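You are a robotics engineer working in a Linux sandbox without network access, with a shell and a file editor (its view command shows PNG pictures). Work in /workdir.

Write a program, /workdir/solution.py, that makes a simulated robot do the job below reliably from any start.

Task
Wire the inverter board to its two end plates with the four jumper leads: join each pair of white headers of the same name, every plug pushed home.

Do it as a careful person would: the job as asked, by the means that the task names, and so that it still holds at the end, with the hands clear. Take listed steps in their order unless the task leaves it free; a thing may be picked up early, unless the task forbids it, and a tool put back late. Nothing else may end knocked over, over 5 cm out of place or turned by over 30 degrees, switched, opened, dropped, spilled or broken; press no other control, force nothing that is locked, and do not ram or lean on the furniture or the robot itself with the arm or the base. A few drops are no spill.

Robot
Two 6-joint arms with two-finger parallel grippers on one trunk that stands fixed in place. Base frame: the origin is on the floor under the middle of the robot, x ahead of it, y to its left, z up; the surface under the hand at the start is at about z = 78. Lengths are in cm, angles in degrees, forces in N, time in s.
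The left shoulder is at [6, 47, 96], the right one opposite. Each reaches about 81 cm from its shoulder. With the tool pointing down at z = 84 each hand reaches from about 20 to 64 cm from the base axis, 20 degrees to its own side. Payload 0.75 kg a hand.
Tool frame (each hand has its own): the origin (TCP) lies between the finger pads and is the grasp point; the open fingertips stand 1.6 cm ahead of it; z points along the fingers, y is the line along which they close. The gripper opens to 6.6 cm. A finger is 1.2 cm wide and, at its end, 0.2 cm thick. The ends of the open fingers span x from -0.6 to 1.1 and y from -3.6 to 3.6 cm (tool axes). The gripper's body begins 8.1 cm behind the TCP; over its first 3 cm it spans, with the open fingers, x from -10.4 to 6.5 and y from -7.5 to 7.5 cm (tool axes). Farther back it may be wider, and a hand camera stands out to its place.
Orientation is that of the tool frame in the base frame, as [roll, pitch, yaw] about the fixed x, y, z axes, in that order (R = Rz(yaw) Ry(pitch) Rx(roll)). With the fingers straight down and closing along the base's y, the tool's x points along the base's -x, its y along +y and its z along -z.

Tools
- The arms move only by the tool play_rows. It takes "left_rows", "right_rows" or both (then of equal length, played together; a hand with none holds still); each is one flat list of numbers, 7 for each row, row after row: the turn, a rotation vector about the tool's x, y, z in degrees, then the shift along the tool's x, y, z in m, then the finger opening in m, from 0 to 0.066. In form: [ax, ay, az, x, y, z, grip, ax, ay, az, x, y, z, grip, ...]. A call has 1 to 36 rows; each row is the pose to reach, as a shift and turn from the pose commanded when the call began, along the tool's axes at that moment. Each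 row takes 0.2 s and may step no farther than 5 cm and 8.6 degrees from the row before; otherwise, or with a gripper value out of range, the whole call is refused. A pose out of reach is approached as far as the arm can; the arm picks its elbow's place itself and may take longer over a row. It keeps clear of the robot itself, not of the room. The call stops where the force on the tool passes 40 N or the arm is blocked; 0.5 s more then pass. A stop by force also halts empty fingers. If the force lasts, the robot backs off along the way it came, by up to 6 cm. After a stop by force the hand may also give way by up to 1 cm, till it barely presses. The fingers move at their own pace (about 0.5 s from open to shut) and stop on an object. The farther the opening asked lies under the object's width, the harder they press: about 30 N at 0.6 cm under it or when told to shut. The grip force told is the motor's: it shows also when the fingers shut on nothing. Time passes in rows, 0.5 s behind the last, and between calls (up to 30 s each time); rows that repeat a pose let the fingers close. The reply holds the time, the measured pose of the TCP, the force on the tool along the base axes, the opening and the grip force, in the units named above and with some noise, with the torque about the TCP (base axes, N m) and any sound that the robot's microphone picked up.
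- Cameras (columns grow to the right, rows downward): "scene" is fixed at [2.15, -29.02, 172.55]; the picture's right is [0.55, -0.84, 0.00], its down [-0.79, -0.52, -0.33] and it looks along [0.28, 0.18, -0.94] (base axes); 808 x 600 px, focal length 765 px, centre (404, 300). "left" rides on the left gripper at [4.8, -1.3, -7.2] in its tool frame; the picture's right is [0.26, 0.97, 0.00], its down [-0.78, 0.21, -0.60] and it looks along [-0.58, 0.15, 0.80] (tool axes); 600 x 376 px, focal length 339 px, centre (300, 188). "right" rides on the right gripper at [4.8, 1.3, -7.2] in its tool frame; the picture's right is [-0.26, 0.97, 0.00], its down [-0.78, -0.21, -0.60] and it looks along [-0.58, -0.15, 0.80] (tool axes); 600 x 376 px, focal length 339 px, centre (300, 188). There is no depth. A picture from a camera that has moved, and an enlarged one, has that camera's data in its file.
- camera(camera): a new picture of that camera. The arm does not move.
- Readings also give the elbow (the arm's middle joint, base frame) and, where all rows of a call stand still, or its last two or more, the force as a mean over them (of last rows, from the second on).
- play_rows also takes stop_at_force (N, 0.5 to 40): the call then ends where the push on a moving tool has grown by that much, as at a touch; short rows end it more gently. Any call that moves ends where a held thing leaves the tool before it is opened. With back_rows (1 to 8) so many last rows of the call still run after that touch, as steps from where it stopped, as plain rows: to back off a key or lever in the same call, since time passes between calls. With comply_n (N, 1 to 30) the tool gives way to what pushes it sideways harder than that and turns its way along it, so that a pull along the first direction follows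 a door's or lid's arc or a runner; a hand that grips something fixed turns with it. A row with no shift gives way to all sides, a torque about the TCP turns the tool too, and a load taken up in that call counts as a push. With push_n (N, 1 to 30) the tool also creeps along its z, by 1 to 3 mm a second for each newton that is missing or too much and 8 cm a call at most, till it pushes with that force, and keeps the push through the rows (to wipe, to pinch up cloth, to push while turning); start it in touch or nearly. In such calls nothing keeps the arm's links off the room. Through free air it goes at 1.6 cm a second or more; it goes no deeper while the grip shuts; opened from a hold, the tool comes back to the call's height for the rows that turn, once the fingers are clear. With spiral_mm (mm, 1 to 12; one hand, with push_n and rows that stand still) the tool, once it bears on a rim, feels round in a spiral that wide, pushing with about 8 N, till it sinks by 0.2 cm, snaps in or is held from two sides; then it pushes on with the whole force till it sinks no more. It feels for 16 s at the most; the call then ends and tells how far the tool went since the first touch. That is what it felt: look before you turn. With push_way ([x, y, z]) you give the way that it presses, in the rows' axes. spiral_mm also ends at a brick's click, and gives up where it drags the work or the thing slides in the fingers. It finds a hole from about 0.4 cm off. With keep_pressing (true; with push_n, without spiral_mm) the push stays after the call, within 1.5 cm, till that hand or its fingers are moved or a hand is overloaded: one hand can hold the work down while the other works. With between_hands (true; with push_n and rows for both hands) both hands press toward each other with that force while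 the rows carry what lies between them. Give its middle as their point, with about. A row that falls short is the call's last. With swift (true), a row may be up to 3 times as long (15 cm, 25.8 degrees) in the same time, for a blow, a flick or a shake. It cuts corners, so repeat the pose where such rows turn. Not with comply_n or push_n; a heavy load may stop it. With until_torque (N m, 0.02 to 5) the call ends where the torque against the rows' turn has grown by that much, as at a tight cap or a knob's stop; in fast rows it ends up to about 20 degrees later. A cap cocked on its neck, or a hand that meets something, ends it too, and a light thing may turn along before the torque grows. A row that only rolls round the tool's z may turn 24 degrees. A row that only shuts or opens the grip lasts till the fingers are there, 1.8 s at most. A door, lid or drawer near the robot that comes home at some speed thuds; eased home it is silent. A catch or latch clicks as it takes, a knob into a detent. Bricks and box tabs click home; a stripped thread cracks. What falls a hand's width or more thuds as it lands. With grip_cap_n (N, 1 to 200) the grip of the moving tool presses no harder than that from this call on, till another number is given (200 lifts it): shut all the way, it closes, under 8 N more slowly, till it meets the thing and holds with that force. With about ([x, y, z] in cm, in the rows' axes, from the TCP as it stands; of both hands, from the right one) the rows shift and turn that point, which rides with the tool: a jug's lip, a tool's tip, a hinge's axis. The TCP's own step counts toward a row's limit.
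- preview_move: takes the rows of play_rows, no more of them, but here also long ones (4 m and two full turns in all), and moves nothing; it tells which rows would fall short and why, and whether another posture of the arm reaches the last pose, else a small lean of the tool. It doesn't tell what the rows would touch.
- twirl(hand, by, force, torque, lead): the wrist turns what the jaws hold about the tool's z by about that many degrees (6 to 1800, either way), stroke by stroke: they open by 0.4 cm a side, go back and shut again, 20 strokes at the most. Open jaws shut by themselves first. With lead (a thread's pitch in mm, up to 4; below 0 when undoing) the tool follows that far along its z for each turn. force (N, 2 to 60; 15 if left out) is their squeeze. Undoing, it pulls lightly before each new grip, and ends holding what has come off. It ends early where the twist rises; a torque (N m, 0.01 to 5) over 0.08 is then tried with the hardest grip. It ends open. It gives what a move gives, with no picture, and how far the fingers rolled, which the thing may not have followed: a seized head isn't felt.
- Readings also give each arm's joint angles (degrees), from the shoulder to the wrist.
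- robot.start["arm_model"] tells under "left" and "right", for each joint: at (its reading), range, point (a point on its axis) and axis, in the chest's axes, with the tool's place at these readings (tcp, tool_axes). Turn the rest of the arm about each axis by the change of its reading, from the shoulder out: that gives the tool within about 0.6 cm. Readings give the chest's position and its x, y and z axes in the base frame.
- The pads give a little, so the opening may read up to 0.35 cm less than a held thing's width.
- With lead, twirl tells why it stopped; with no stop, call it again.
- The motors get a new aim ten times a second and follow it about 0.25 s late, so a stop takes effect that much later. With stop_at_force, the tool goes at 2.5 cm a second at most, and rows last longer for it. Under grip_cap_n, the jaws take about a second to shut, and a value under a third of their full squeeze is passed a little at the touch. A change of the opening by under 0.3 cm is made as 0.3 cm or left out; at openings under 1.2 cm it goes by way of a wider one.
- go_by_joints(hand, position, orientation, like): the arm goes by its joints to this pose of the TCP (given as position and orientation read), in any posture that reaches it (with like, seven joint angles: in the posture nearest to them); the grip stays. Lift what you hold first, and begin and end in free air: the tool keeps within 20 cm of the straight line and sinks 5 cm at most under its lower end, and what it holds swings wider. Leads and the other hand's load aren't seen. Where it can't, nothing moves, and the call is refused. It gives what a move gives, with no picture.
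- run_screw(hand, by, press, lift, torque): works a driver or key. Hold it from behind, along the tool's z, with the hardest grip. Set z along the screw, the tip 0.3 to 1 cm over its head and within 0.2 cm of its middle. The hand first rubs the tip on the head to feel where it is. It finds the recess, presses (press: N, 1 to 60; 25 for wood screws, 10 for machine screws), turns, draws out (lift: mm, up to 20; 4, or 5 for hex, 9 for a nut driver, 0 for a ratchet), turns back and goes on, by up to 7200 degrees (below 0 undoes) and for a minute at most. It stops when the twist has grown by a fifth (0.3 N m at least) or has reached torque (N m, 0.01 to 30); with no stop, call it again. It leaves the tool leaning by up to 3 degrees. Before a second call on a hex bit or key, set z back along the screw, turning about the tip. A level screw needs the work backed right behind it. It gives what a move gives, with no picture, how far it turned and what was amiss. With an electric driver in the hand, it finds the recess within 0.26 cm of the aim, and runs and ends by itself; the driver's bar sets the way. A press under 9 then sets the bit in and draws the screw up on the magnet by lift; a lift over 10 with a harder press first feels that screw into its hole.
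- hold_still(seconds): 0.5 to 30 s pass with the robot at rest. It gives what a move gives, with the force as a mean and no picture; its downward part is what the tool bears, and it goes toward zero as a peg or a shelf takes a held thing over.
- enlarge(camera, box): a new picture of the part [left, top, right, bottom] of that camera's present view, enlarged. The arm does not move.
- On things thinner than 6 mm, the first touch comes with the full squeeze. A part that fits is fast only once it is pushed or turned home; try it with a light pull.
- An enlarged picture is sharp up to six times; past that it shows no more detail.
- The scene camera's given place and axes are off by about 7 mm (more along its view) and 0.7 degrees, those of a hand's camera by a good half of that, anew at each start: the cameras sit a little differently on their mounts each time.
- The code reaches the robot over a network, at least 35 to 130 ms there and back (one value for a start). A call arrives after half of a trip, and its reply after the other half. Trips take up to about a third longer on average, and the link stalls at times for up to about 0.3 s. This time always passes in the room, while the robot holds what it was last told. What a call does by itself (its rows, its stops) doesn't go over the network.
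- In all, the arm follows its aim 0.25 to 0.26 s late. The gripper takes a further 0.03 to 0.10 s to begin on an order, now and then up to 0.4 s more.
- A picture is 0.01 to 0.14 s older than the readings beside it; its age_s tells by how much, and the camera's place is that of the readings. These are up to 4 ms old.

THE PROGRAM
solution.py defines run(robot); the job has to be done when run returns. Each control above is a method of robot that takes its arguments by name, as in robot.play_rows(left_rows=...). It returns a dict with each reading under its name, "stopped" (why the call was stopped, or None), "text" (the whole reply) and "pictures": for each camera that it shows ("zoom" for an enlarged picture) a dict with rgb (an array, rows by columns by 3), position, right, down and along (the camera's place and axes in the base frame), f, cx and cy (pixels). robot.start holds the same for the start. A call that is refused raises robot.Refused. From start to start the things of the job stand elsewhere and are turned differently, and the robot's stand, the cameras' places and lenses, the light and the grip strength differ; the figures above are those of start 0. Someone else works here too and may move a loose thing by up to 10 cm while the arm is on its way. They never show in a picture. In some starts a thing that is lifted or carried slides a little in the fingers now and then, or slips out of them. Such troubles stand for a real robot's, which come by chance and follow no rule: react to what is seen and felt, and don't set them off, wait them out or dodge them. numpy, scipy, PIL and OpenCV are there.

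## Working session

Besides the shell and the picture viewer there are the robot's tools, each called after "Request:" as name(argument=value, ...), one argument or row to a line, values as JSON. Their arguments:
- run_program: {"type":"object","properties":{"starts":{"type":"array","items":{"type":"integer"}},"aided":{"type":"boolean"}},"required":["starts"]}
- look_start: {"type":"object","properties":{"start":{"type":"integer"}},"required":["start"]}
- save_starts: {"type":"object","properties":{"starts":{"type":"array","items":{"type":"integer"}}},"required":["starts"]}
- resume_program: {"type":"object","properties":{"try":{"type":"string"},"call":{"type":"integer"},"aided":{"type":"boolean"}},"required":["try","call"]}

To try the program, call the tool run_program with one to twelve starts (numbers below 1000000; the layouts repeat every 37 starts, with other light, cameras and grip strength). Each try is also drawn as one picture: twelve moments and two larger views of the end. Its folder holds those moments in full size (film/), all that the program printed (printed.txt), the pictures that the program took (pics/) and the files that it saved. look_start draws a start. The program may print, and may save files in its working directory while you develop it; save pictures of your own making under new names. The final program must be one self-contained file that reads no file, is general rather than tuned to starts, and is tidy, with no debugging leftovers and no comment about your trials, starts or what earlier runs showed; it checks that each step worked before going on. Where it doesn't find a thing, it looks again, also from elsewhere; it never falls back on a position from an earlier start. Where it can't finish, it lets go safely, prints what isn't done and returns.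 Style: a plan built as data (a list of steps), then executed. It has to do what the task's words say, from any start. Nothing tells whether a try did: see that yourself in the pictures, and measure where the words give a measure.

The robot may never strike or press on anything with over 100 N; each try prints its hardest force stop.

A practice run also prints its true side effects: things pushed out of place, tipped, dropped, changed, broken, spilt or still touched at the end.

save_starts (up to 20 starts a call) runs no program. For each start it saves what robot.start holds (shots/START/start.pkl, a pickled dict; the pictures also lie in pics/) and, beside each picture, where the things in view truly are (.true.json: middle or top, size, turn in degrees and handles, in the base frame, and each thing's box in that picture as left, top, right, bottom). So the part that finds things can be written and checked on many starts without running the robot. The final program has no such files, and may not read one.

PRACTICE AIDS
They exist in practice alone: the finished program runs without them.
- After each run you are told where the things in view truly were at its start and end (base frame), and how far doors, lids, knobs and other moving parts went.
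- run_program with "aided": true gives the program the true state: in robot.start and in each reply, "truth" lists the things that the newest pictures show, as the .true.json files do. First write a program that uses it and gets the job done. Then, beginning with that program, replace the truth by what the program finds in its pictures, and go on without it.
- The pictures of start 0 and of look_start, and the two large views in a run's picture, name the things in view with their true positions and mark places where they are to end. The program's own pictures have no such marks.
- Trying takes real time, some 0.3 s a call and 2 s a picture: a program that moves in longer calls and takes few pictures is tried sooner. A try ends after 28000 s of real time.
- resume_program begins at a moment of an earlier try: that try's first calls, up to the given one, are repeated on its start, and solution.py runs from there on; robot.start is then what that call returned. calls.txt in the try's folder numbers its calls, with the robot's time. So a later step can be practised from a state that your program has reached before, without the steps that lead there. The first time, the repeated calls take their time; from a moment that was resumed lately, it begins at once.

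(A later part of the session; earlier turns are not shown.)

Request:
run_program(
  starts=[63,65,67,69,71,73,75,77,79,83,85,87],
  aided=false,
)

```text
start 63: the program ran to its end; ended at 507 s after 465 calls; force stops 0; side effects: none; picture: runs/056_start63/film.png
truly, at the start (base frame, cm): jumper lead middle [27.5, 6.7, 78.2]; white jumper plug middle [27.8, 17.2, 78.4], turned 179.0 degrees; white jumper plug middle [27.3, -3.7, 78.4], turned -1.0 degrees; jumper lead middle [27.2, -22.2, 78.2]; white jumper plug middle [25.9, -11.8, 78.4], turned -173.0 degrees; white jumper plug middle [28.6, -32.6, 78.4], turned 7.0 degrees; jumper lead middle [33.5, 6.6, 78.2]; white jumper plug middle [33.3, 17.0, 78.4], turned -174.0 degrees; white jumper plug middle [32.7, -3.9, 78.4], turned -8.0 degrees; jumper lead middle [34.0, -23.1, 78.2]; white jumper plug middle [30.7, -13.2, 78.4], turned -162.0 degrees; white jumper plug middle [37.3, -33.1, 78.4], turned 18.0 degrees; wiring chart middle [53.1, 1.5, 84.2], turned -90.0 degrees; red rocker switch of the inverter in work middle [61.8, -33.3, 79.8], turned to -11.0 degrees (shut -11.0, open 11.0); route card middle [53.8, -18.0, 78.1], turned -87.0 degrees; outlet plate of the inverter in work middle [63.8, -36.5, 79.1], turned 90.0 degrees
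truly, at the end (base frame, cm): jumper lead middle [39.5, 5.0, 85.5]; white jumper plug middle [38.8, 10.0, 80.7], turned -90.0 degrees; white jumper plug middle [38.8, 0.0, 80.7], turned -90.0 degrees; jumper lead middle [39.8, -21.0, 85.5]; white jumper plug middle [38.8, -16.0, 80.7], turned -90.0 degrees; white jumper plug middle [38.8, -26.0, 80.8], turned -91.0 degrees; jumper lead middle [39.3, 1.0, 85.6]; white jumper plug middle [38.8, 6.0, 80.7], turned -90.0 degrees; white jumper plug middle [38.8, -4.0, 80.7], turned -90.0 degrees; jumper lead middle [39.5, -16.9, 85.5]; white jumper plug middle [38.8, -12.0, 80.7], turned -89.0 degrees; white jumper plug middle [38.8, -22.0, 80.7], turned -90.0 degrees; ink pad middle [59.0, 18.8, 78.8], turned -90.0 degrees; red rocker switch of the inverter in work middle [61.8, -33.3, 79.8], turned to -11.0 degrees (shut -11.0, open 11.0); wiring chart middle [53.1, 1.5, 84.2], turned -90.0 degrees; outlet plate of the inverter in work middle [63.8, -36.5, 79.1], turned 90.0 degrees
truly, parts that move: red rocker switch of the inverter in work turns from -11 (shut) to 11 (open) degrees: -11 at the start, -11 to -11 on the way, -11 at the end

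start 65: the program ran to its end; ended at 506 s after 470 calls; force stops 0; side effects: none; picture: runs/056_start65/film.png
truly, at the start (base frame, cm): jumper lead middle [32.8, 7.1, 78.2]; white jumper plug middle [33.0, 17.6, 78.4], turned 179.0 degrees; white jumper plug middle [32.5, -3.3, 78.4], turned -1.0 degrees; jumper lead middle [33.1, -20.3, 78.2]; white jumper plug middle [31.9, -9.9, 78.4], turned -174.0 degrees; white jumper plug middle [34.3, -30.7, 78.4], turned 6.0 degrees; jumper lead middle [36.5, 5.8, 78.2]; white jumper plug middle [35.7, 16.2, 78.4], turned -176.0 degrees; white jumper plug middle [37.3, -4.7, 78.4], turned 4.0 degrees; jumper lead middle [38.6, -24.2, 78.2]; white jumper plug middle [35.8, -14.1, 78.4], turned -164.0 degrees; white jumper plug middle [41.5, -34.3, 78.4], turned 16.0 degrees; wiring chart middle [58.1, 1.5, 84.2], turned -90.0 degrees; route card middle [58.8, -18.0, 78.1], turned -87.0 degrees; terminal knob middle [63.5, -7.6, 79.1], turned -90.0 degrees; fan plate of the leaning inverter of the left stac middle [66.4, 6.0, 79.8], turned -90.0 degrees
truly, at the end (base frame, cm): jumper lead middle [44.5, 5.0, 85.5]; white jumper plug middle [43.8, 10.0, 80.7], turned -90.0 degrees; white jumper plug middle [43.8, 0.0, 80.7], turned -90.0 degrees; jumper lead middle [44.6, -21.0, 85.5]; white jumper plug middle [43.8, -16.0, 80.7], turned -90.0 degrees; white jumper plug middle [43.8, -26.0, 80.7], turned -90.0 degrees; jumper lead middle [44.4, 1.0, 85.6]; white jumper plug middle [43.8, 6.0, 80.7], turned -90.0 degrees; white jumper plug middle [43.8, -4.0, 80.7], turned -90.0 degrees; jumper lead middle [44.4, -16.9, 85.6]; white jumper plug middle [43.8, -12.0, 80.7], turned -90.0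 degrees; white jumper plug middle [43.8, -22.0, 80.7], turned -89.0 degrees; ink pad middle [64.0, 18.8, 78.8], turned -90.0 degrees; red rocker switch of the inverter in work middle [66.8, -33.3, 79.8], turned to -11.0 degrees (shut -11.0, open 11.0); wiring chart middle [58.1, 1.5, 84.2], turned -90.0 degrees; outlet plate of the inverter in work middle [68.8, -36.5, 79.1], turned 90.0 degrees
truly, parts that move: red rocker switch of the inverter in work turns from -11 (shut) to 11 (open) degrees: -11 at the start, -11 to -11 on the way, -11 at the end; fan rotor of the leaning inverter of the left stac turns from 0 (shut) to 360 (open) degrees: 0 at the start, 0 to 0 on the way, 0 at the end

start 67: the program ran to its end; ended at 491 s after 428 calls; force stops 0; side effects: none; picture: runs/056_start67/film.png
truly, at the start (base frame, cm): jumper lead middle [30.7, 9.6, 78.2]; white jumper plug middle [31.0, 20.1, 78.4], turned -180.0 degrees; white jumper plug middle [30.2, -0.8, 78.4], turned -5.0 degrees; jumper lead middle [40.5, -28.0, 78.3]; white jumper plug middle [36.0, -18.5, 78.4], turned -154.0 degrees; white jumper plug middle [45.1, -37.4, 78.4], turned 26.0 degrees; jumper lead middle [31.1, 4.4, 78.3]; white jumper plug middle [30.9, 14.9, 78.7], turned -178.0 degrees; white jumper plug middle [31.2, -6.1, 78.4], turned 0.0 degrees; jumper lead middle [38.0, -25.3, 78.2]; white jumper plug middle [38.4, -14.8, 78.4], turned 178.0 degrees; white jumper plug middle [37.6, -35.8, 78.4], turned -2.0 degrees; wiring chart middle [58.1, 1.5, 84.2], turned -90.0 degrees; ink pad middle [64.0, 18.8, 78.8], turned -90.0 degrees; fan plate of the leaning inverter of the left stac middle [66.4, 6.1, 79.8], turned -90.0 degrees; fan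 rotor of the leaning inverter of the left stac middle [67.7, 6.1, 80.4], turned to 0.0 degrees (shut 0.0, open 360.0)
truly, at the end (base frame, cm): jumper lead middle [44.5, 1.0, 85.5]; white jumper plug middle [43.8, 6.0, 80.7], turned -90.0 degrees; white jumper plug middle [43.8, -4.0, 80.7], turned -89.0 degrees; jumper lead middle [41.9, -29.4, 78.8]; white jumper plug middle [40.6, -19.0, 78.5], turned -90.0 degrees; white jumper plug middle [44.8, -39.4, 78.5], turned -67.0 degrees; jumper lead middle [44.8, 5.0, 85.5]; white jumper plug middle [43.8, 10.0, 80.7], turned -90.0 degrees; white jumper plug middle [43.8, 0.0, 80.7], turned -90.0 degrees; jumper lead middle [44.7, -20.8, 85.5]; white jumper plug middle [43.8, -16.0, 80.7], turned -90.0 degrees; white jumper plug middle [43.8, -26.0, 80.7], turned -90.0 degrees; ink pad middle [64.0, 18.8, 78.8], turned -90.0 degrees; red rocker switch of the inverter in work middle [66.8, -33.3, 79.8], turned to -11.0 degrees (shut -11.0, open 11.0); wiring chart middle [58.1, 1.5, 84.2], turned -90.0 degrees; outlet plate of the inverter in work middle [68.8, -36.5, 79.1], turned 90.0 degrees
truly, parts that move: fan rotor of the leaning inverter of the left stac turns from 0 (shut) to 360 (open) degrees: 0 at the start, 0 to 0 on the way, 0 at the end; red rocker switch of the inverter in work turns from -11 (shut) to 11 (open) degrees: -11 at the start, -11 to -11 on the way, -11 at the end; fan rotor of the flat inverter of the left stack turns from 0 (shut) to 360 (open) degrees: 0 at the start, 0 to 0 on the way, 0 at the end
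second_end ('right', 0): the fingers do not get round the plug
first_end ('right', 1): no loose lead was found within reach
first_end ('right', 1): no loose lead was found within reach
first_end ('right', 1): no loose lead was found within reach
first_end ('right', 1): no loose lead was found within reach
first_end ('right', 1): no loose lead was found within reach
first_end ('right', 1): no loose lead was found within reach
first_end ('right', 1): no loose lead was found within reach
first_end ('right', 1): no loose lead was found within reach
first_end ('right', 1): no loose lead was found within reach
not done: header 5 from the left has no plug that is home
not done: header 7 from the left has no plug that is home

start 69: the program ran to its end; ended at 571 s after 478 calls; force stops 0; side effects: none; picture: runs/056_start69/film.png
truly, at the start (base frame, cm): jumper lead middle [37.6, 16.5, 78.2]; white jumper plug middle [39.8, 26.7, 78.4], turned 169.0 degrees; white jumper plug middle [34.5, 6.5, 78.4], turned -23.0 degrees; jumper lead middle [39.2, 4.3, 78.2]; white jumper plug middle [39.3, 14.8, 78.4], turned 180.0 degrees; white jumper plug middle [39.1, -6.2, 78.4], turned -1.0 degrees; jumper lead middle [42.0, 22.0, 78.2]; white jumper plug middle [40.3, 32.3, 78.4], turned -171.0 degrees; white jumper plug middle [43.7, 11.6, 78.4], turned 9.0 degrees; jumper lead middle [35.8, 1.1, 78.4]; white jumper plug middle [35.5, 11.6, 78.5], turned -175.0 degrees; white jumper plug middle [35.4, -9.4, 78.4], turned -5.0 degrees; route card middle [63.8, -3.0, 78.1], turned -87.0 degrees; wiring chart middle [63.1, 16.5, 84.2], turned -90.0 degrees; red rocker switch of the inverter in work middle [71.8, -18.3, 79.8], turned to -11.0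 degrees (shut -11.0, open 11.0)
truly, at the end (base frame, cm): jumper lead middle [49.4, 15.9, 85.5]; white jumper plug middle [48.8, 21.0, 80.7], turned -90.0 degrees; white jumper plug middle [48.8, 11.0, 80.7], turned -90.0 degrees; jumper lead middle [49.5, -5.9, 85.6]; white jumper plug middle [48.8, -1.0, 80.7], turned -90.0 degrees; white jumper plug middle [48.8, -11.0, 80.7], turned -90.0 degrees; jumper lead middle [49.6, 20.0, 85.5]; white jumper plug middle [48.8, 25.0, 80.7], turned -89.0 degrees; white jumper plug middle [48.8, 15.0, 80.7], turned -90.0 degrees; jumper lead middle [40.6, -4.9, 78.4]; white jumper plug middle [43.9, 5.0, 78.4], turned -18.0 degrees; white jumper plug middle [37.1, -14.8, 78.5], turned 159.0 degrees; ink pad middle [69.0, 33.8, 78.8], turned -90.0 degrees; red rocker switch of the inverter in work middle [71.8, -18.3, 79.8], turned to -11.0 degrees (shut -11.0, open 11.0); wiring chart middle [63.1, 16.5, 84.2], turned -90.0 degrees
truly, parts that move: red rocker switch of the inverter in work turns from -11 (shut) to 11 (open) degrees: -11 at the start, -11 to -11 on the way, -11 at the end
first_end ('left', 0): the fingertips were not found in the picture
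first_end ('right', 1): no loose lead was found within reach
first_end ('right', 1): no loose lead was found within reach
first_end ('right', 1): no loose lead was found within reach
first_end ('right', 1): no loose lead was found within reach
first_end ('right', 1): no loose lead was found within reach
first_end ('right', 1): no loose lead was found within reach
first_end ('right', 1): no loose lead was found within reach
first_end ('right', 1): no loose lead was found within reach
first_end ('right', 1): no loose lead was found within reach
not done: header 5 from the left has no plug that is home
not done: header 7 from the left has no plug that is home

start 71: the program ran to its end; ended at 515 s after 434 calls; force stops 0; side effects: none; picture: runs/056_start71/film.png
truly, at the start (base frame, cm): jumper lead middle [43.0, 6.8, 78.2]; white jumper plug middle [44.8, 17.1, 78.4], turned 170.0 degrees; white jumper plug middle [41.2, -3.5, 78.4], turned -10.0 degrees; jumper lead middle [44.2, -15.8, 78.2]; white jumper plug middle [44.8, -5.4, 78.4], turned 177.0 degrees; white jumper plug middle [43.6, -26.3, 78.4], turned -3.0 degrees; jumper lead middle [50.2, 9.2, 78.2]; white jumper plug middle [52.7, 19.3, 78.4], turned 163.0 degrees; white jumper plug middle [48.4, -1.1, 78.4], turned -9.0 degrees; jumper lead middle [47.8, -15.8, 78.2]; white jumper plug middle [48.4, -5.4, 78.4], turned 176.0 degrees; white jumper plug middle [47.1, -26.3, 78.4], turned -4.0 degrees; route card middle [68.8, -18.0, 78.1], turned -87.0 degrees
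truly, at the end (base frame, cm): jumper lead middle [54.7, 5.0, 85.5]; white jumper plug middle [53.8, 10.0, 80.7], turned -89.0 degrees; white jumper plug middle [53.8, 0.0, 80.7], turned -89.0 degrees; jumper lead middle [54.4, -20.9, 85.6]; white jumper plug middle [53.8, -16.0, 80.7], turned -90.0 degrees; white jumper plug middle [53.8, -26.0, 80.7], turned -90.0 degrees; jumper lead middle [54.5, 0.9, 85.6]; white jumper plug middle [53.8, 6.0, 80.8], turned -90.0 degrees; white jumper plug middle [53.8, -4.0, 80.7], turned -89.0 degrees; jumper lead middle [54.3, -17.0, 85.6]; white jumper plug middle [53.8, -12.0, 80.7], turned -90.0 degrees; white jumper plug middle [53.8, -22.0, 80.7], turned -90.0 degrees; ink pad middle [74.0, 18.8, 78.8], turned -90.0 degrees; wiring chart middle [68.1, 1.5, 84.2], turned -90.0 degrees; red rocker switch of the inverter in work middle [76.8, -33.3, 79.8], turned to -11.0 degrees (shut -11.0, open 11.0); terminal knob middle [72.7, 8.5, 79.1], turned -90.0 degrees
truly, parts that move: red rocker switch of the inverter in work turns from -11 (shut) to 11 (open) degrees: -11 at the start, -11 to -11 on the way, -11 at the end; fan rotor of the flat inverter of the left stack turns from 0 (shut) to 360 (open) degrees: 0 at the start, 0 to 0 on the way, 0 at the end
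first_end ('left', 1): no loose lead was found within reach

start 73: the program ran to its end; ended at 492 s after 438 calls; force stops 0; side effects: none; picture: runs/056_start73/film.png
truly, at the start (base frame, cm): jumper lead middle [33.0, 7.3, 78.2]; white jumper plug middle [32.1, 17.7, 78.4], turned -175.0 degrees; white jumper plug middle [33.8, -3.2, 78.4], turned 5.0 degrees; jumper lead middle [34.8, -22.3, 78.2]; white jumper plug middle [35.3, -11.9, 78.4], turned 177.0 degrees; white jumper plug middle [34.3, -32.8, 78.4], turned -3.0 degrees; jumper lead middle [36.6, 3.3, 78.2]; white jumper plug middle [39.3, 13.5, 78.4], turned 165.0 degrees; white jumper plug middle [34.0, -6.8, 78.4], turned -15.0 degrees; jumper lead middle [36.4, -16.9, 78.2]; white jumper plug middle [37.5, -6.5, 78.4], turned 174.0 degrees; white jumper plug middle [35.4, -27.3, 78.4], turned -6.0 degrees; wiring chart middle [58.1, 1.5, 84.2], turned -90.0 degrees; route card middle [58.8, -18.0, 78.1], turned -87.0 degrees
truly, at the end (base frame, cm): jumper lead middle [44.7, 4.9, 85.5]; white jumper plug middle [43.8, 10.0, 80.7], turned -90.0 degrees; white jumper plug middle [43.8, 0.0, 80.7], turned -90.0 degrees; jumper lead middle [44.6, -20.9, 85.5]; white jumper plug middle [43.8, -16.0, 80.7], turned -90.0 degrees; white jumper plug middle [43.8, -26.0, 80.7], turned -90.0 degrees; jumper lead middle [44.4, 1.1, 85.6]; white jumper plug middle [43.8, 6.0, 80.7], turned -90.0 degrees; white jumper plug middle [43.8, -4.0, 80.7], turned -90.0 degrees; jumper lead middle [44.4, -16.9, 85.6]; white jumper plug middle [43.8, -12.0, 80.7], turned -90.0 degrees; white jumper plug middle [43.8, -22.0, 80.7], turned -90.0 degrees; ink pad middle [64.0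, 18.8, 78.8], turned -90.0 degrees; wiring chart middle [58.1, 1.5, 84.2], turned -90.0 degrees; red rocker switch of the inverter in work middle [66.8, -33.3, 79.8], turned to -11.0 degrees (shut -11.0, open 11.0); outlet plate of the inverter in work middle [68.8, -36.5, 79.1], turned 90.0 degrees
truly, parts that move: red rocker switch of the inverter in work turns from -11 (shut) to 11 (open) degrees: -11 at the start, -11 to -11 on the way, -11 at the end; fan rotor of the leaning inverter of the left stac turns from 0 (shut) to 360 (open) degrees: 0 at the start, 0 to 0 on the way, 0 at the end; fan rotor of the flat inverter of the left stack turns from 0 (shut) to 360 (open) degrees: 0 at the start, 0 to 0 on the way, 0 at the end

start 75: the program ran to its end; ended at 519 s after 457 calls; force stops 0; side effects: none; picture: runs/056_start75/film.png
truly, at the start (base frame, cm): jumper lead middle [27.8, 11.8, 78.2]; white jumper plug middle [28.5, 22.3, 78.4], turned 176.0 degrees; white jumper plug middle [27.1, 1.4, 78.4], turned -4.0 degrees; jumper lead middle [26.6, -16.6, 78.2]; white jumper plug middle [26.5, -6.1, 78.4], turned -180.0 degrees; white jumper plug middle [26.6, -27.0, 78.4], turned 0.0 degrees; jumper lead middle [33.7, 13.2, 78.2]; white jumper plug middle [35.7, 23.5, 78.4], turned 169.0 degrees; white jumper plug middle [31.8, 2.9, 78.4], turned -11.0 degrees; jumper lead middle [33.5, -17.9, 78.2]; white jumper plug middle [30.4, -7.9, 78.4], turned -163.0 degrees; white jumper plug middle [36.6, -27.9, 78.4], turned 17.0 degrees; route card middle [53.8, -13.0, 78.1], turned -87.0 degrees; wiring chart middle [53.1, 6.5, 84.2], turned -90.0 degrees; terminal knob middle [58.5, -2.6, 79.1], turned -90.0 degrees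; fan plate of the flat inverter of the left stack middle [62.2, -0.2, 79.8], turned -90.0 degrees
truly, at the end (base frame, cm): jumper lead middle [39.7, 10.0, 85.5]; white jumper plug middle [38.8, 15.0, 80.7], turned -89.0 degrees; white jumper plug middle [38.8, 5.0, 80.7], turned -90.0 degrees; jumper lead middle [39.7, -16.0, 85.5]; white jumper plug middle [38.8, -11.0, 80.7], turned -90.0 degrees; white jumper plug middle [38.8, -21.0, 80.7], turned -90.0 degrees; jumper lead middle [39.5, 6.0, 85.6]; white jumper plug middle [38.8, 11.0, 80.7], turned -90.0 degrees; white jumper plug middle [38.8, 1.0, 80.7], turned -90.0 degrees; jumper lead middle [39.5, -11.9, 85.6]; white jumper plug middle [38.8, -7.0, 80.7], turned -90.0 degrees; white jumper plug middle [38.8, -17.0, 80.7], turned -90.0 degrees; ink pad middle [59.0, 23.8, 78.8], turned -90.0 degrees; wiring chart middle [53.1, 6.5, 84.2], turned -90.0 degrees; terminal knob middle [57.8, 13.5, 79.1], turned -90.0 degrees; red rocker switch of the inverter in work middle [61.8, -28.3, 79.8], turned to -11.0 degrees (shut -11.0, open 11.0)
truly, parts that move: red rocker switch of the inverter in work turns from -11 (shut) to 11 (open) degrees: -11 at the start, -11 to -11 on the way, -11 at the end

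start 77: the program ran to its end; ended at 472 s after 427 calls; force stops 0; side effects: none; picture: runs/056_start77/film.png
truly, at the start (base frame, cm): jumper lead middle [29.0, 11.1, 78.2]; white jumper plug middle [29.0, 21.6, 78.4], turned -180.0 degrees; white jumper plug middle [29.1, 0.6, 78.4], turned 0.0 degrees; jumper lead middle [29.8, -22.6, 78.2]; white jumper plug middle [26.9, -12.5, 78.4], turned -164.0 degrees; white jumper plug middle [32.7, -32.6, 78.4], turned 16.0 degrees; jumper lead middle [35.0, 14.5, 78.2]; white jumper plug middle [36.3, 24.9, 78.4], turned 173.0 degrees; white jumper plug middle [33.7, 4.1, 78.4], turned -7.0 degrees; jumper lead middle [30.4, -18.0, 78.4]; white jumper plug middle [31.4, -7.6, 78.4], turned 175.0 degrees; white jumper plug middle [29.3, -28.4, 78.4], turned -6.0 degrees; wiring chart middle [53.1, 6.5, 84.2], turned -90.0 degrees; fan plate of the leaning inverter of the left stac middle [61.4, 11.1, 79.8], turned -90.0 degrees; ink pad middle [59.0, 23.8, 78.8], turned -90.0 degrees; red battery cable middle [64.1, 6.0, 82.4]
truly, at the end (base frame, cm): jumper lead middle [39.5, 9.9, 85.6]; white jumper plug middle [38.8, 15.0, 80.7], turned -90.0 degrees; white jumper plug middle [38.8, 5.0, 80.7], turned -90.0 degrees; jumper lead middle [39.7, -16.0, 85.5]; white jumper plug middle [38.8, -11.0, 80.8], turned -90.0 degrees; white jumper plug middle [38.8, -21.0, 80.7], turned -90.0 degrees; jumper lead middle [39.3, 6.0, 85.6]; white jumper plug middle [38.8, 11.0, 80.7], turned -90.0 degrees; white jumper plug middle [38.8, 1.0, 80.7], turned -90.0 degrees; jumper lead middle [39.5, -11.9, 85.6]; white jumper plug middle [38.8, -7.0, 80.7], turned -90.0 degrees; white jumper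 plug middle [38.8, -17.0, 80.7], turned -90.0 degrees; ink pad middle [59.0, 23.8, 78.8], turned -90.0 degrees; red rocker switch of the inverter in work middle [61.8, -28.3, 79.8], turned to -11.0 degrees (shut -11.0, open 11.0); wiring chart middle [53.1, 6.5, 84.2], turned -90.0 degrees; outlet plate of the inverter in work middle [63.8, -31.5, 79.1], turned 90.0 degrees
truly, parts that move: red rocker switch of the inverter in work turns from -11 (shut) to 11 (open) degrees: -11 at the start, -11 to -11 on the way, -11 at the end; fan rotor of the leaning inverter of the left stac turns from 0 (shut) to 360 (open) degrees: 0 at the start, 0 to 0 on the way, 0 at the end

start 79: the program ran to its end; ended at 516 s after 459 calls; force stops 0; side effects: none; picture: runs/056_start79/film.png
truly, at the start (base frame, cm): jumper lead middle [40.3, 8.4, 78.2]; white jumper plug middle [40.3, 18.8, 78.4], turned 180.0 degrees; white jumper plug middle [40.3, -2.1, 78.4], turned 0.0 degrees; jumper lead middle [43.8, -16.3, 78.2]; white jumper plug middle [41.7, -6.0, 78.4], turned -169.0 degrees; white jumper plug middle [45.8, -26.6, 78.4], turned 11.0 degrees; jumper lead middle [44.3, 13.1, 78.2]; white jumper plug middle [46.8, 23.3, 78.4], turned 166.0 degrees; white jumper plug middle [41.8, 3.0, 78.4], turned -14.0 degrees; jumper lead middle [45.9, 0.9, 78.2]; white jumper plug middle [45.1, 11.4, 78.4], turned -176.0 degrees; white jumper plug middle [46.7, -9.5, 78.4], turned 4.0 degrees; wiring chart middle [68.1, 11.5, 84.2], turned -90.0 degrees; terminal knob middle [72.8, 18.4, 79.1], turned -90.0 degrees; ink pad middle [74.0, 28.8, 78.8], turned -90.0 degrees; route card middle [68.8, -8.0, 78.1], turned -87.0 degrees
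truly, at the end (base frame, cm): jumper lead middle [54.4, 11.0, 85.6]; white jumper plug middle [53.8, 16.0, 80.7], turned -89.0 degrees; white jumper plug middle [53.8, 6.0, 80.7], turned -90.0 degrees; jumper lead middle [54.7, -10.9, 85.5]; white jumper plug middle [53.8, -6.0, 80.7], turned -90.0 degrees; white jumper plug middle [53.8, -16.0, 80.7], turned -90.0 degrees; jumper lead middle [54.5, 15.0, 85.5]; white jumper plug middle [53.8, 20.0, 80.7], turned -89.0 degrees; white jumper plug middle [53.8, 10.0, 80.7], turned -90.0 degrees; jumper lead middle [54.6, -7.0, 85.6]; white jumper plug middle [53.8, -2.0, 80.7], turned -89.0 degrees; white jumper plug middle [53.8, -12.0, 80.7], turned -90.0 degrees; ink pad middle [74.0, 28.8, 78.8], turned -90.0 degrees; red rocker switch of the inverter in work middle [76.8, -23.3, 79.8], turned to -11.0 degrees (shut -11.0, open 11.0); outlet plate of the inverter in work middle [78.8, -26.5, 79.1], turned 90.0 degrees; wiring chart middle [68.1, 11.5, 84.2], turned -90.0 degrees
truly, parts that move: red rocker switch of the inverter in work turns from -11 (shut) to 11 (open) degrees: -11 at the start, -11 to -11 on the way, -11 at the end

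start 83: the program ran to its end; ended at 558 s after 504 calls; force stops 0; side effects: none; picture: runs/056_start83/film.png
truly, at the start (base frame, cm): jumper lead middle [27.5, 9.9, 78.2]; white jumper plug middle [26.5, 20.4, 78.4], turned -175.0 degrees; white jumper plug middle [28.4, -0.5, 78.4], turned 5.0 degrees; jumper lead middle [27.2, -15.5, 78.2]; white jumper plug middle [27.3, -5.0, 78.4], turned 179.0 degrees; white jumper plug middle [27.0, -26.0, 78.4], turned -1.0 degrees; jumper lead middle [31.1, 10.3, 78.2]; white jumper plug middle [29.5, 20.7, 78.4], turned -171.0 degrees; white jumper plug middle [32.7, -0.1, 78.4], turned 9.0 degrees; jumper lead middle [34.8, -22.4, 78.2]; white jumper plug middle [32.0, -12.3, 78.4], turned -164.0 degrees; white jumper plug middle [37.6, -32.5, 78.4], turned 16.0 degrees; wiring chart middle [53.1, 6.5, 84.2], turned -90.0 degrees; terminal knob middle [57.8, 13.5, 79.1], turned -90.0 degrees; terminal knob middle [57.8, 8.7, 79.1], turned -90.0 degrees; fan plate of the leaning inverter of the left stac middle [61.4, 11.1, 79.8], turned -90.0 degrees
truly, at the end (base frame, cm): jumper lead middle [39.4, 9.9, 85.5]; white jumper plug middle [38.8, 15.0, 80.7], turned -90.0 degrees; white jumper plug middle [38.8, 5.0, 80.7], turned -90.0 degrees; jumper lead middle [39.6, -16.0, 85.5]; white jumper plug middle [38.8, -11.0, 80.7], turned -90.0 degrees; white jumper plug middle [38.8, -21.0, 80.8], turned -90.0 degrees; jumper lead middle [39.3, 6.0, 85.6]; white jumper plug middle [38.8, 11.0, 80.8], turned -89.0 degrees; white jumper plug middle [38.8, 1.0, 80.7], turned -90.0 degrees; jumper lead middle [39.5, -12.0, 85.6]; white jumper plug middle [38.8, -7.0, 80.7], turned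 -90.0 degrees; white jumper plug middle [38.8, -17.0, 80.7], turned -90.0 degrees; ink pad middle [59.0, 23.8, 78.8], turned -90.0 degrees; wiring chart middle [53.1, 6.5, 84.2], turned -90.0 degrees; red rocker switch of the inverter in work middle [61.8, -28.3, 79.8], turned to -11.0 degrees (shut -11.0, open 11.0)
truly, parts that move: red rocker switch of the inverter in work turns from -11 (shut) to 11 (open) degrees: -11 at the start, -11 to -11 on the way, -11 at the end

start 85: the program ran to its end; ended at 447 s after 408 calls; force stops 0; side effects: none; picture: runs/056_start85/film.png
truly, at the start (base frame, cm): jumper lead middle [26.3, 6.2, 78.2]; white jumper plug middle [26.8, 16.6, 78.4], turned 177.0 degrees; white jumper plug middle [25.8, -4.3, 78.4], turned -3.0 degrees; jumper lead middle [27.4, -25.7, 78.2]; white jumper plug middle [26.5, -15.3, 78.4], turned -175.0 degrees; white jumper plug middle [28.2, -36.2, 78.4], turned 5.0 degrees; jumper lead middle [32.9, 8.3, 78.2]; white jumper plug middle [31.9, 18.8, 78.4], turned -175.0 degrees; white jumper plug middle [33.9, -2.1, 78.4], turned 5.0 degrees; jumper lead middle [32.1, -24.0, 78.2]; white jumper plug middle [32.6, -13.5, 78.4], turned 177.0 degrees; white jumper plug middle [31.5, -34.4, 78.4], turned -3.0 degrees; wiring chart middle [53.1, 1.5, 84.2], turned -90.0 degrees; route card middle [53.8, -18.0, 78.1], turned -87.0 degrees; red rocker switch of the inverter in work middle [61.8, -33.3, 79.8], turned to -11.0 degrees (shut -11.0, open 11.0); outlet plate of the inverter in work middle [63.8, -36.5, 79.1], turned 90.0 degrees
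truly, at the end (base frame, cm): jumper lead middle [39.6, 5.0, 85.5]; white jumper plug middle [38.8, 10.0, 80.7], turned -90.0 degrees; white jumper plug middle [38.8, 0.0, 80.7], turned -90.0 degrees; jumper lead middle [39.6, -21.0, 85.5]; white jumper plug middle [38.8, -16.0, 80.7], turned -90.0 degrees; white jumper plug middle [38.8, -26.0, 80.7], turned -90.0 degrees; jumper lead middle [39.5, 1.0, 85.5]; white jumper plug middle [38.8, 6.0, 80.7], turned -90.0 degrees; white jumper plug middle [38.8, -4.0, 80.7], turned -90.0 degrees; jumper lead middle [39.5, -17.0, 85.6]; white jumper plug middle [38.8, -12.0, 80.7], turned -90.0 degrees; white jumper plug middle [38.8, -22.0, 80.7], turned -90.0 degrees; ink pad middle [59.0, 18.8, 78.8], turned -90.0 degrees; wiring chart middle [53.1, 1.5, 84.2], turned -90.0 degrees; red rocker switch of the inverter in work middle [61.8, -33.3, 79.8], turned to -11.0 degrees (shut -11.0, open 11.0)
truly, parts that move: red rocker switch of the inverter in work turns from -11 (shut) to 11 (open) degrees: -11 at the start, -11 to -11 on the way, -11 at the end; fan rotor of the leaning inverter of the left stac turns from 0 (shut) to 360 (open) degrees: 0 at the start, 0 to 0 on the way, 0 at the end

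start 87: the program ran to its end; ended at 498 s after 447 calls; force stops 0; side effects: none; picture: runs/056_start87/film.png
truly, at the start (base frame, cm): jumper lead middle [31.0, 8.0, 78.2]; white jumper plug middle [30.2, 18.5, 78.4], turned -176.0 degrees; white jumper plug middle [31.7, -2.4, 78.4], turned 4.0 degrees; jumper lead middle [34.8, -10.5, 78.2]; white jumper plug middle [34.4, 0.0, 78.4], turned -178.0 degrees; white jumper plug middle [35.1, -21.0, 78.4], turned 2.0 degrees; jumper lead middle [36.6, 14.3, 78.2]; white jumper plug middle [38.3, 24.6, 78.4], turned 171.0 degrees; white jumper plug middle [34.9, 3.9, 78.4], turned -9.0 degrees; jumper lead middle [38.5, -17.5, 78.2]; white jumper plug middle [36.5, -7.2, 78.4], turned -169.0 degrees; white jumper plug middle [40.6, -27.8, 78.4], turned 11.0 degrees; route card middle [58.8, -13.0, 78.1], turned -87.0 degrees; wiring chart middle [58.1, 6.5, 84.2], turned -90.0 degrees; terminal knob middle [62.8, 13.4, 79.1], turned -90.0 degrees; red rocker switch of the inverter in work middle [66.8, -28.3, 79.8], turned to -11.0 degrees (shut -11.0, open 11.0)
truly, at the end (base frame, cm): jumper lead middle [44.4, 5.9, 85.6]; white jumper plug middle [43.8, 11.0, 80.7], turned -90.0 degrees; white jumper plug middle [43.8, 1.0, 80.7], turned -90.0 degrees; jumper lead middle [44.4, -15.9, 85.6]; white jumper plug middle [43.8, -11.0, 80.7], turned -89.0 degrees; white jumper plug middle [43.8, -21.0, 80.7], turned -90.0 degrees; jumper lead middle [44.6, 9.9, 85.5]; white jumper plug middle [43.8, 15.0, 80.7], turned -90.0 degrees; white jumper plug middle [43.8, 5.0, 80.7], turned -89.0 degrees; jumper lead middle [44.2, -12.0, 85.6]; white jumper plug middle [43.8, -7.0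, 80.7], turned -90.0 degrees; white jumper plug middle [43.8, -17.0, 80.7], turned -90.0 degrees; ink pad middle [64.0, 23.8, 78.8], turned -90.0 degrees; red rocker switch of the inverter in work middle [66.8, -28.3, 79.8], turned to -11.0 degrees (shut -11.0, open 11.0); wiring chart middle [58.1, 6.5, 84.2], turned -90.0 degrees; outlet plate of the inverter in work middle [68.8, -31.5, 79.1], turned 90.0 degrees
truly, parts that move: red rocker switch of the inverter in work turns from -11 (shut) to 11 (open) degrees: -11 at the start, -11 to -11 on the way, -11 at the end
```

View /workdir/runs/056_start67/film.png

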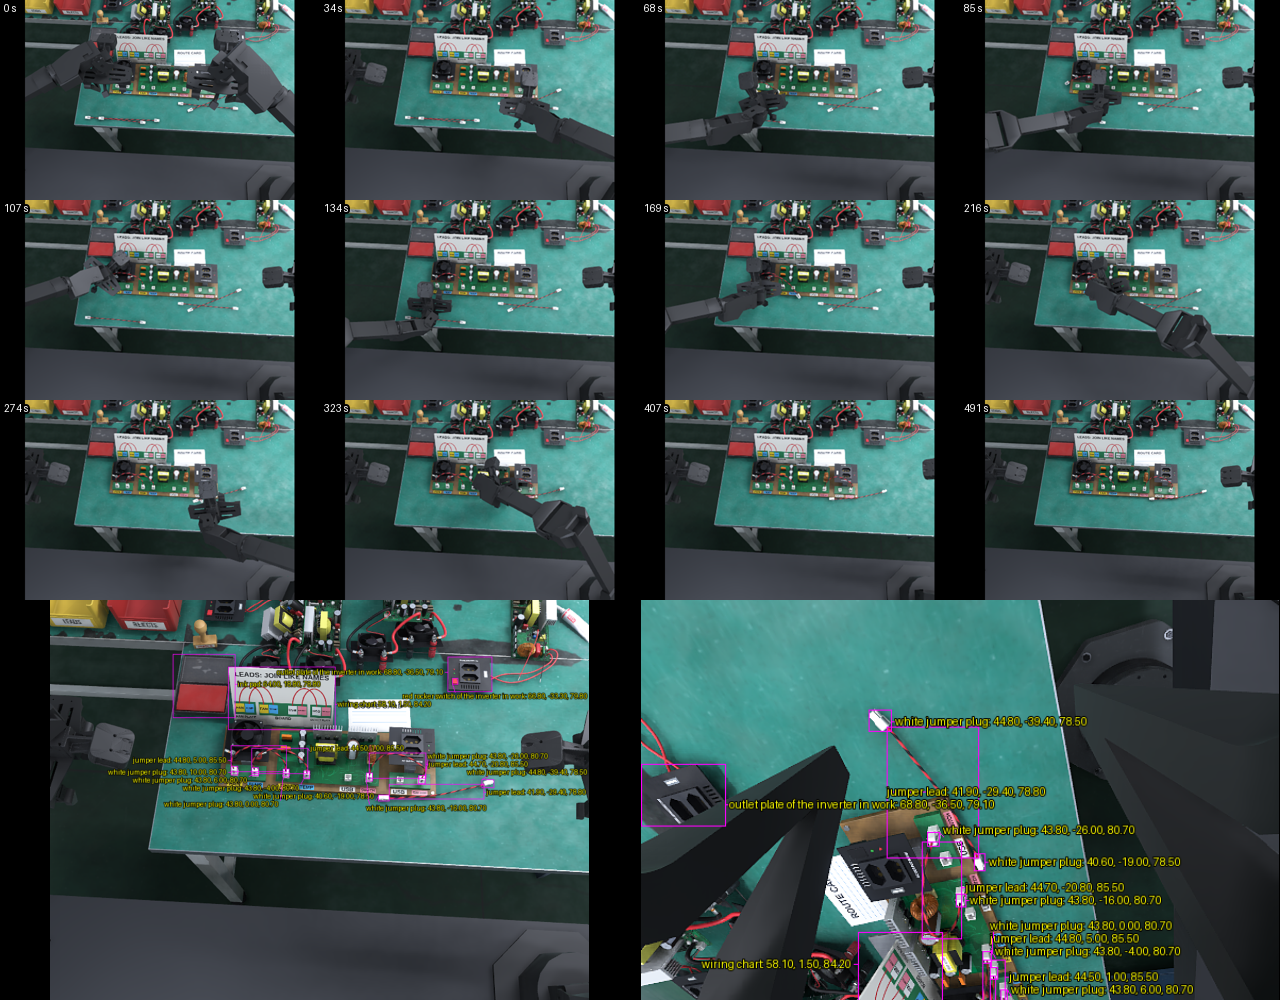

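View /workdir/runs/056_start69/film.png

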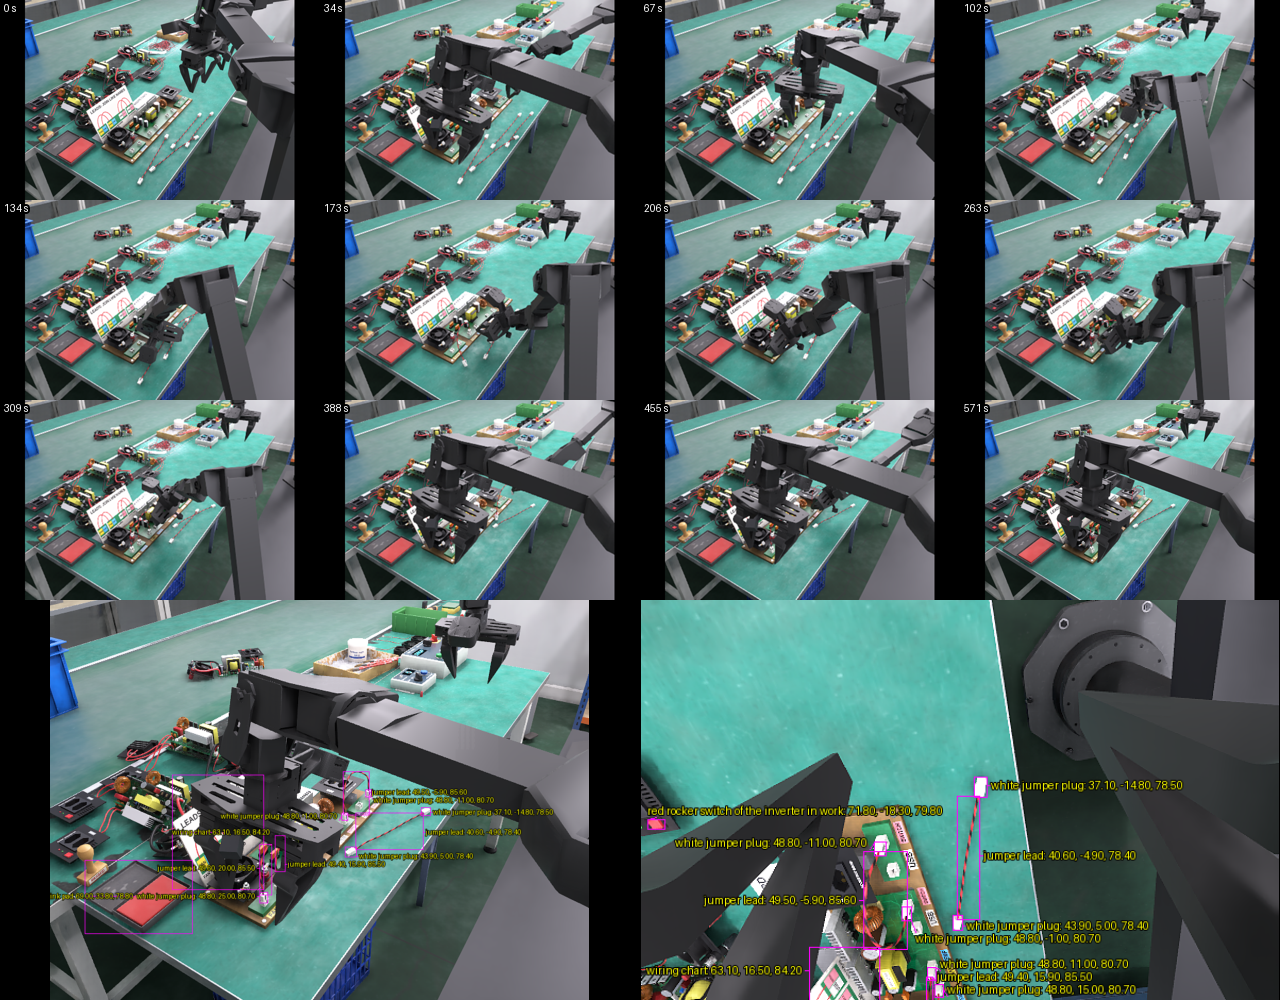

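```bash
cd /workdir; ls runs/056_start67 runs/056_start67/film; ls runs/056_start67/pics | wc -l; sed -n 1,12p runs/056_start67/calls.txt | cut -c1-200; cat lib.py; cat src/90_dev.py; cat exp.py
```

```text
runs/056_start67:
calls.txt
film
film.png
pics
printed.txt
solution.py

runs/056_start67/film:
00_0s.png
01_34s.png
02_68s.png
03_85s.png
04_107s.png
05_134s.png
06_169s.png
07_216s.png
08_274s.png
09_323s.png
10_407s.png
11_491s.png
480
1 4.5 s play_rows
2 9.1 s play_rows
3 9.2 s camera
4 9.2 s enlarge
5 9.3 s enlarge
6 9.4 s enlarge
7 9.5 s enlarge
8 17.9 s play_rows
9 18.0 s camera
10 18.1 s enlarge
11 18.2 s enlarge
12 24.0 s play_rows
import glob,pickle,sys
exec(''.join(open(f).read() for f in sorted(glob.glob('/workdir/src/[1-8]*.py'))+['/workdir/src/90_dev.py']))
from mont import montage
def load(run): return pickle.load(open(f'/workdir/runs/{run}/log.pkl','rb'))
def tagged(log,tag): return [r for t,r in log if t==tag]
def rectify(view,x0,x1,y0,y1,z=78.15,k=30):
    ys=np.arange(y1,y0,-1/k); xs=np.arange(x1,x0,-1/k)
    P=np.stack(np.broadcast_arrays(xs[:,None],ys[None,:],z),-1)
    return lookup(view.rgb,view.pixels(P))[:,:,::-1].clip(0,255).astype(np.uint8)
def decoded(r):
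    r=dict(r)
    if 'pictures' in r:
        r['pictures']={c:{**p,'rgb':(cv2.imdecode(p['rgb'],1)[:,:,::-1].copy() if np.ndim(p['rgb'])<3 else p['rgb'])} for c,p in r['pictures'].items()}
    return r
class End(Exception): pass
class Replay:
    """plays a log back; after call n the next reply is that of call n+1"""
    class Refused(Exception): pass
    def __init__(s,run,n=0):
        s.log=load(run); s.start=s.log[0][1]; s.calls=[r for t,r in s.log[1:] if isinstance(r,dict) and 'call' in r]; s.n=n; s.tag=''
    def __getattr__(s,name):
        def call(**kw):
            if s.n>=len(s.calls): raise End()
            r=s.calls[s.n]; s.n+=1
            if r['name']!=name: raise End(f'call {s.n}: {r["name"]} != {name}')
            return decoded(r)
        return call
    def hand(s,side,n):
        """a Hand as it stood after call n"""
        h=Hand(s,side); r=[c for c in s.calls[:n] if side+'_position' in c]
        if r: h.read(r[-1]); h.aim=h.q.copy()
        s.n=n
        return h
def scatter(panels,name,cols=3,size=(420,300)):
    """panels: list of (title, [(x,y,colour,line)])"""
    ims=[]
    for title,series in panels:
        W,H=size; im=np.full((H,W,3),255,np.uint8)
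        xs=np.concatenate([np.ravel(s[0]) for s in series]); ys=np.concatenate([np.ravel(s[1]) for s in series])
        x0,x1,y0,y1=np.nanmin(xs),np.nanmax(xs)+1e-9,np.nanmin(ys),np.nanmax(ys)+1e-9
        P=lambda x,y:(int(45+(x-x0)/(x1-x0)*(W-55)),int(H-22-(y-y0)/(y1-y0)*(H-45)))
        if x0<0<x1: cv2.line(im,P(0,y0),P(0,y1),(200,200,200))
        if y0<0<y1: cv2.line(im,P(x0,0),P(x1,0),(200,200,200))
        for k,s in enumerate(series):
            col=[(200,0,0),(0,0,220),(0,150,0),(0,0,0),(200,0,200),(0,160,220)][k%6]
            pts=[P(x,y) for x,y in zip(s[0],s[1]) if np.isfinite(x+y)]
            for p in pts: cv2.circle(im,p,2,col,-1)
            if len(s)>2: cv2.polylines(im,[np.array(pts)],False,col)
        for t,p in ((title,(50,14)),(f'{x0:.2f}',(40,H-5)),(f'{x1:.2f}',(W-50,H-5)),(f'{y0:.2f}',(0,H-24)),(f'{y1:.2f}',(0,28))): cv2.putText(im,t,p,0,0.42,(0,0,0),1)
        ims.append(im)
    while len(ims)%cols: ims.append(ims[0]*0+255)
    cv2.imwrite(name,np.vstack([np.hstack(ims[i:i+cols]) for i in range(0,len(ims),cols)]))
def stations(run,n):
    R=Replay(run,n); state=next(r[1] for t,r in R.log if t=='state' and r[0]==n); out=[]
    R.n=0; R.calls={c['call']:c for c in R.calls}; R.calls=[R.calls.get(i+1) for i in range(max(R.calls))]; R.n=n
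    for side,(a,b) in zip(('left','right'),state):
        s=Station(Hand(R,side),{},{}); s.__dict__.update(a); s.hand.__dict__.update(b); out.append(s)
    return R,out
def crop(im,u,size=120,k=2.5): return cv2.resize(cv2.getRectSubPix(im,(size,size),tuple(map(float,u))),None,fx=k,fy=k)
def sheet(ims,name,cols=4):
    ims=list(ims)
    while len(ims)%cols: ims.append(ims[0]*0)
    cv2.imwrite(name,np.vstack([np.hstack(ims[i:i+cols]) for i in range(0,len(ims),cols)]))


# ================= dev only
import pickle, time, traceback
np.set_printoptions(precision=2, suppress=True, linewidth=200)
LOG = []
def note(tag, **kw): LOG.append((tag, kw))
STATIONS = []
def snapshot():
    import copy
    return copy.deepcopy([({k: v for k, v in s.__dict__.items() if k not in ('hand', 'lookouts')},
                           {k: v for k, v in s.hand.__dict__.items() if k not in ('robot', 'chain', 'reply')}) for s in STATIONS])
def restore(robot, run, call):
    """stations as they stood just before call+1 of that run"""
    log = pickle.load(open(f'/workdir/runs/{run}/log.pkl', 'rb'))
    state = next(r[1] for t, r in log if t == 'state' and r[0] == call)
    now = robot.start; robot.start = log[0][1]; LOG[0] = log[0]; robot.n = call
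    job = Job(robot); job.pairs.update(state[0][0]['pairs']); job.plugged.update(state[0][0]['plugged'])
    for s, (a, b) in zip(job.stations.values(), state):
        s.__dict__.update({k: v for k, v in a.items() if k not in ('pairs', 'plugged')}); s.hand.__dict__.update(b); s.hand.reply = now; STATIONS.append(s)
    return job
class Spy:
    def __init__(s, robot):
        s._r = robot; s.start = robot.start; s.Refused = robot.Refused; s.n = 0; s.tag = ''
        LOG.append(('start', dict(robot.start)))
    def __getattr__(s, name):
        f = getattr(s._r, name)
        def call(**kw):
            LOG.append(('state', (s.n, snapshot())))
            r = f(**kw); s.n += 1
            d = {k: v for k, v in r.items() if k != 'truth'}
            d['call'] = s.n; d['name'] = name; d['args'] = {k: v for k, v in kw.items()}
            if 'truth' in r: d['truth'] = [t for t in r['truth'] if 'jumper' in t['name']]
            if 'pictures' in d: d['pictures'] = {c: {**p, 'rgb': cv2.imencode('.jpg', np.asarray(p['rgb'], np.uint8)[:, :, ::-1], [cv2.IMWRITE_JPEG_QUALITY, 96])[1]} for c, p in d['pictures'].items()}
            LOG.append((s.tag or name, d))
            return r
        return call
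import builtins
TRACE = []
def print(*a, **k):
    import io; b = io.StringIO(); builtins.print(*a, file=b, **k); TRACE.append(b.getvalue())
    if ROBOT[0] is None or LOUD[0] or not b.getvalue().startswith('['): builtins.print(*a, **k)
LOUD = [False]
def dev(body):
    def run(robot):
        spy = Spy(robot); ROBOT[0] = spy
        try:
            body(spy)
        except Exception:
            print('at call', spy.n, ''.join(l for l in traceback.format_exc().splitlines(True) if '^^' not in l and '~~' not in l)[-500:])
        finally:
            open('trace.txt', 'w').write(''.join(TRACE))
            pickle.dump(LOG, open('log.pkl', 'wb'))
    return run
def tool(d, u, a):
    a = np.radians(a); z = -np.cos(a) * u + np.sin(a) * d; x = np.sin(a) * u + np.cos(a) * d
    return np.c_[x, np.cross(z, x), z]
def draw(view, items, name=None):
    im = view.rgb[:, :, ::-1].clip(0,255).astype(np.uint8).copy()
    im[view.hidden > 0] = im[view.hidden > 0] * 0.7 + np.array([60, 0, 0])
    for shape, T in items:
        o = Outline(view, shape, T); d = o.measure(2.5)
        for u, e in zip(o.pixels, d):
            cv2.circle(im, (int((u[0] - 0.5) * 8), int((u[1] - 0.5) * 8)), 6, (255, 0, 255) if abs(e) < 1.2 else (0, 255, 255), -1, cv2.LINE_AA, 3)
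    if name:
        draw.n = getattr(draw, 'n', 0) + 1
        cv2.imwrite(f'dbg_{draw.n:03d}_{name}.png', im)
    return im
def show(T): return np.r_[T[:3, 3], np.degrees(rotvec(T))]
def showstep(s): return np.r_[s[:3], np.degrees(s[3:6])]

def extra(r): return [l[:90] for l in r['text'].split('\n') if not l.startswith(('left','right','chest','clock'))]
def drawleads(v,J,leads,fits,k=16):
    g=Ground(v,J,(-20,4),(-38,38),0.3); im=lookup(v.rgb,g.pixels)[::-1,::-1,::-1].clip(0,255).astype(np.uint8).copy(); im[~g.seen[::-1,::-1]]//=3
    P=lambda p:(int((38-p[1])*k),int((4-p[0])*k))
    for n,l in enumerate(leads):
        col=[(255,255,0),(255,0,255),(0,255,255),(255,128,0),(0,255,0)][n%5]
        for p in l.wire[::3]: cv2.circle(im,P(p),1,col,-1)
        for T in l.plugs: cv2.arrowedLine(im,P(place(T,-Z)),P(place(T,Z*1.6)),col if T[2,0]>0.7 else (0,0,255),1,tipLength=0.2)
        cv2.putText(im,f'{n}:{l.merit:.2f} u{[leads.index(o) for o in l.under]}',P(l.wire[10+15*(n%4)]+[0.5,0]),0,0.5,col,1)
    for f in fits: cv2.putText(im,f'{f.score:.2f}',P(place(inverse(J),f.pose[:3,3])+[-1.6,1,0]),0,0.4,(255,255,255),1)
    return im
ROBOT=[None]
def DBG(tag,*a):
    r=ROBOT[0]
    if r is None: return
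    n=r.n; pre=f'[{n}] {tag}'
    def save(im): cv2.imwrite(f'dbg_{n:03d}_{tag}.jpg',im,[cv2.IMWRITE_JPEG_QUALITY,88])
    if tag=='truth':
        if 'truth' in r.start:
            t=r.camera(camera='scene')['truth']
            print(pre,[(x['centre'],x['yaw'],x['tilt']) for x in t if x['name']=='white jumper plug' and 4<x['tilt']<80])
    elif tag=='leads':
        save(drawleads(*a)); print(pre,len(a[3]),[(np.round(l.wire[38]),len(l.plugs),round(float(l.merit),2),len(l.under)) for l in a[2]])
    elif tag=='ends':
        save(draw(a[0],[(WIRED_PLUG,f.pose) for f in a[1]])); print(pre,[(f.pose[:3,3],f.pose[:3,2],f.pose[:3,0],round(float(f.score),2)) for f in a[1]],*a[2:])
    elif a and isinstance(a[0],View):
        view,shape,f,T=a[:4]; save(draw(view,[(shape,f.pose)]))
        if tag=='mating' and np.abs(show(T)/[.05,.05,.05,2,2,2]).max()<1 and f.score>0.8: return
        print(pre,f'{f.score:.2f}',show(T),*[np.round(x,2) for x in a[4:]])
    else: print(pre,*[np.round(x,2) if isinstance(x,(float,list)) and not (isinstance(x,list) and (not x or not np.isscalar(x[0]) or isinstance(x[0],str))) else x for x in a])
run = dev(run)
```

```bash
cd /workdir && ls runs/056_start69/pics | head -30; grep -E "camera" runs/056_start69/calls.txt | awk '{printf "%s(%s) ", $1,$2}'; echo; cat mont.py; cat runs/056_start69/pics/$(ls runs/056_start69/pics | grep json | sed -n 5p)
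```

```text
000_left.json
000_left.png
000_right.json
000_right.png
000_scene.json
000_scene.png
004_left.json
004_left.png
005_zoom.json
005_zoom.png
006_zoom.json
006_zoom.png
007_zoom.json
007_zoom.png
008_zoom.json
008_zoom.png
011_left.json
011_left.png
012_zoom.json
012_zoom.png
013_zoom.json
013_zoom.png
017_right.json
017_right.png
018_zoom.json
018_zoom.png
019_zoom.json
019_zoom.png
020_zoom.json
020_zoom.png
3(9.0) 9(17.5) 14(24.9) 20(33.6) 25(40.4) 39(68.5) 64(109.2) 90(151.0) 92(152.6) 116(175.9) 132(193.7) 134(195.3) 158(222.5) 179(250.7) 181(252.2) 205(275.6) 221(297.7) 224(299.3) 227(301.4) 229(303.0) 258(333.5) 282(361.4) 305(386.9) 307(388.2) 337(419.6) 351(435.8) 353(437.4) 379(465.4) 387(470.9) 394(477.1) 402(487.5) 411(495.8) 419(503.7) 426(517.5) 436(529.7) 445(537.9) 453(545.4) 463(553.4) 471(563.6) 
import sys, cv2, numpy as np
def montage(files, out, cols=3, scale=1.0, labels=None):
    ims=[]
    for i,f in enumerate(files):
        im=cv2.imread(f) if isinstance(f,str) else f
        if scale!=1: im=cv2.resize(im,None,fx=scale,fy=scale,interpolation=cv2.INTER_AREA if scale<1 else cv2.INTER_CUBIC)
        im=im.copy()
        lab=labels[i] if labels else (f[-28:] if isinstance(f,str) else str(i))
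        cv2.putText(im,lab,(3,14),cv2.FONT_HERSHEY_SIMPLEX,0.45,(0,0,0),3); cv2.putText(im,lab,(3,14),cv2.FONT_HERSHEY_SIMPLEX,0.45,(0,255,255),1)
        ims.append(im)
    h=max(i.shape[0] for i in ims); w=max(i.shape[1] for i in ims)
    rows=(len(ims)+cols-1)//cols
    M=np.zeros((rows*h,cols*w,3),np.uint8)
    for i,im in enumerate(ims):
        M[(i//cols)*h:(i//cols)*h+im.shape[0],(i%cols)*w:(i%cols)*w+im.shape[1]]=im
    cv2.imwrite(out,M)
if __name__=='__main__':
    montage(sys.argv[4:],sys.argv[1],int(sys.argv[2]),float(sys.argv[3]))
{"position": [39.88, 34.09, 111.57], "right": [0.9666, 0.2554, 0.023], "down": [0.2038, -0.8195, 0.5357], "along": [0.1557, -0.5131, -0.8441], "f": 678.4, "cx": 600.0, "cy": 376.0, "age_s": 0.044}
```

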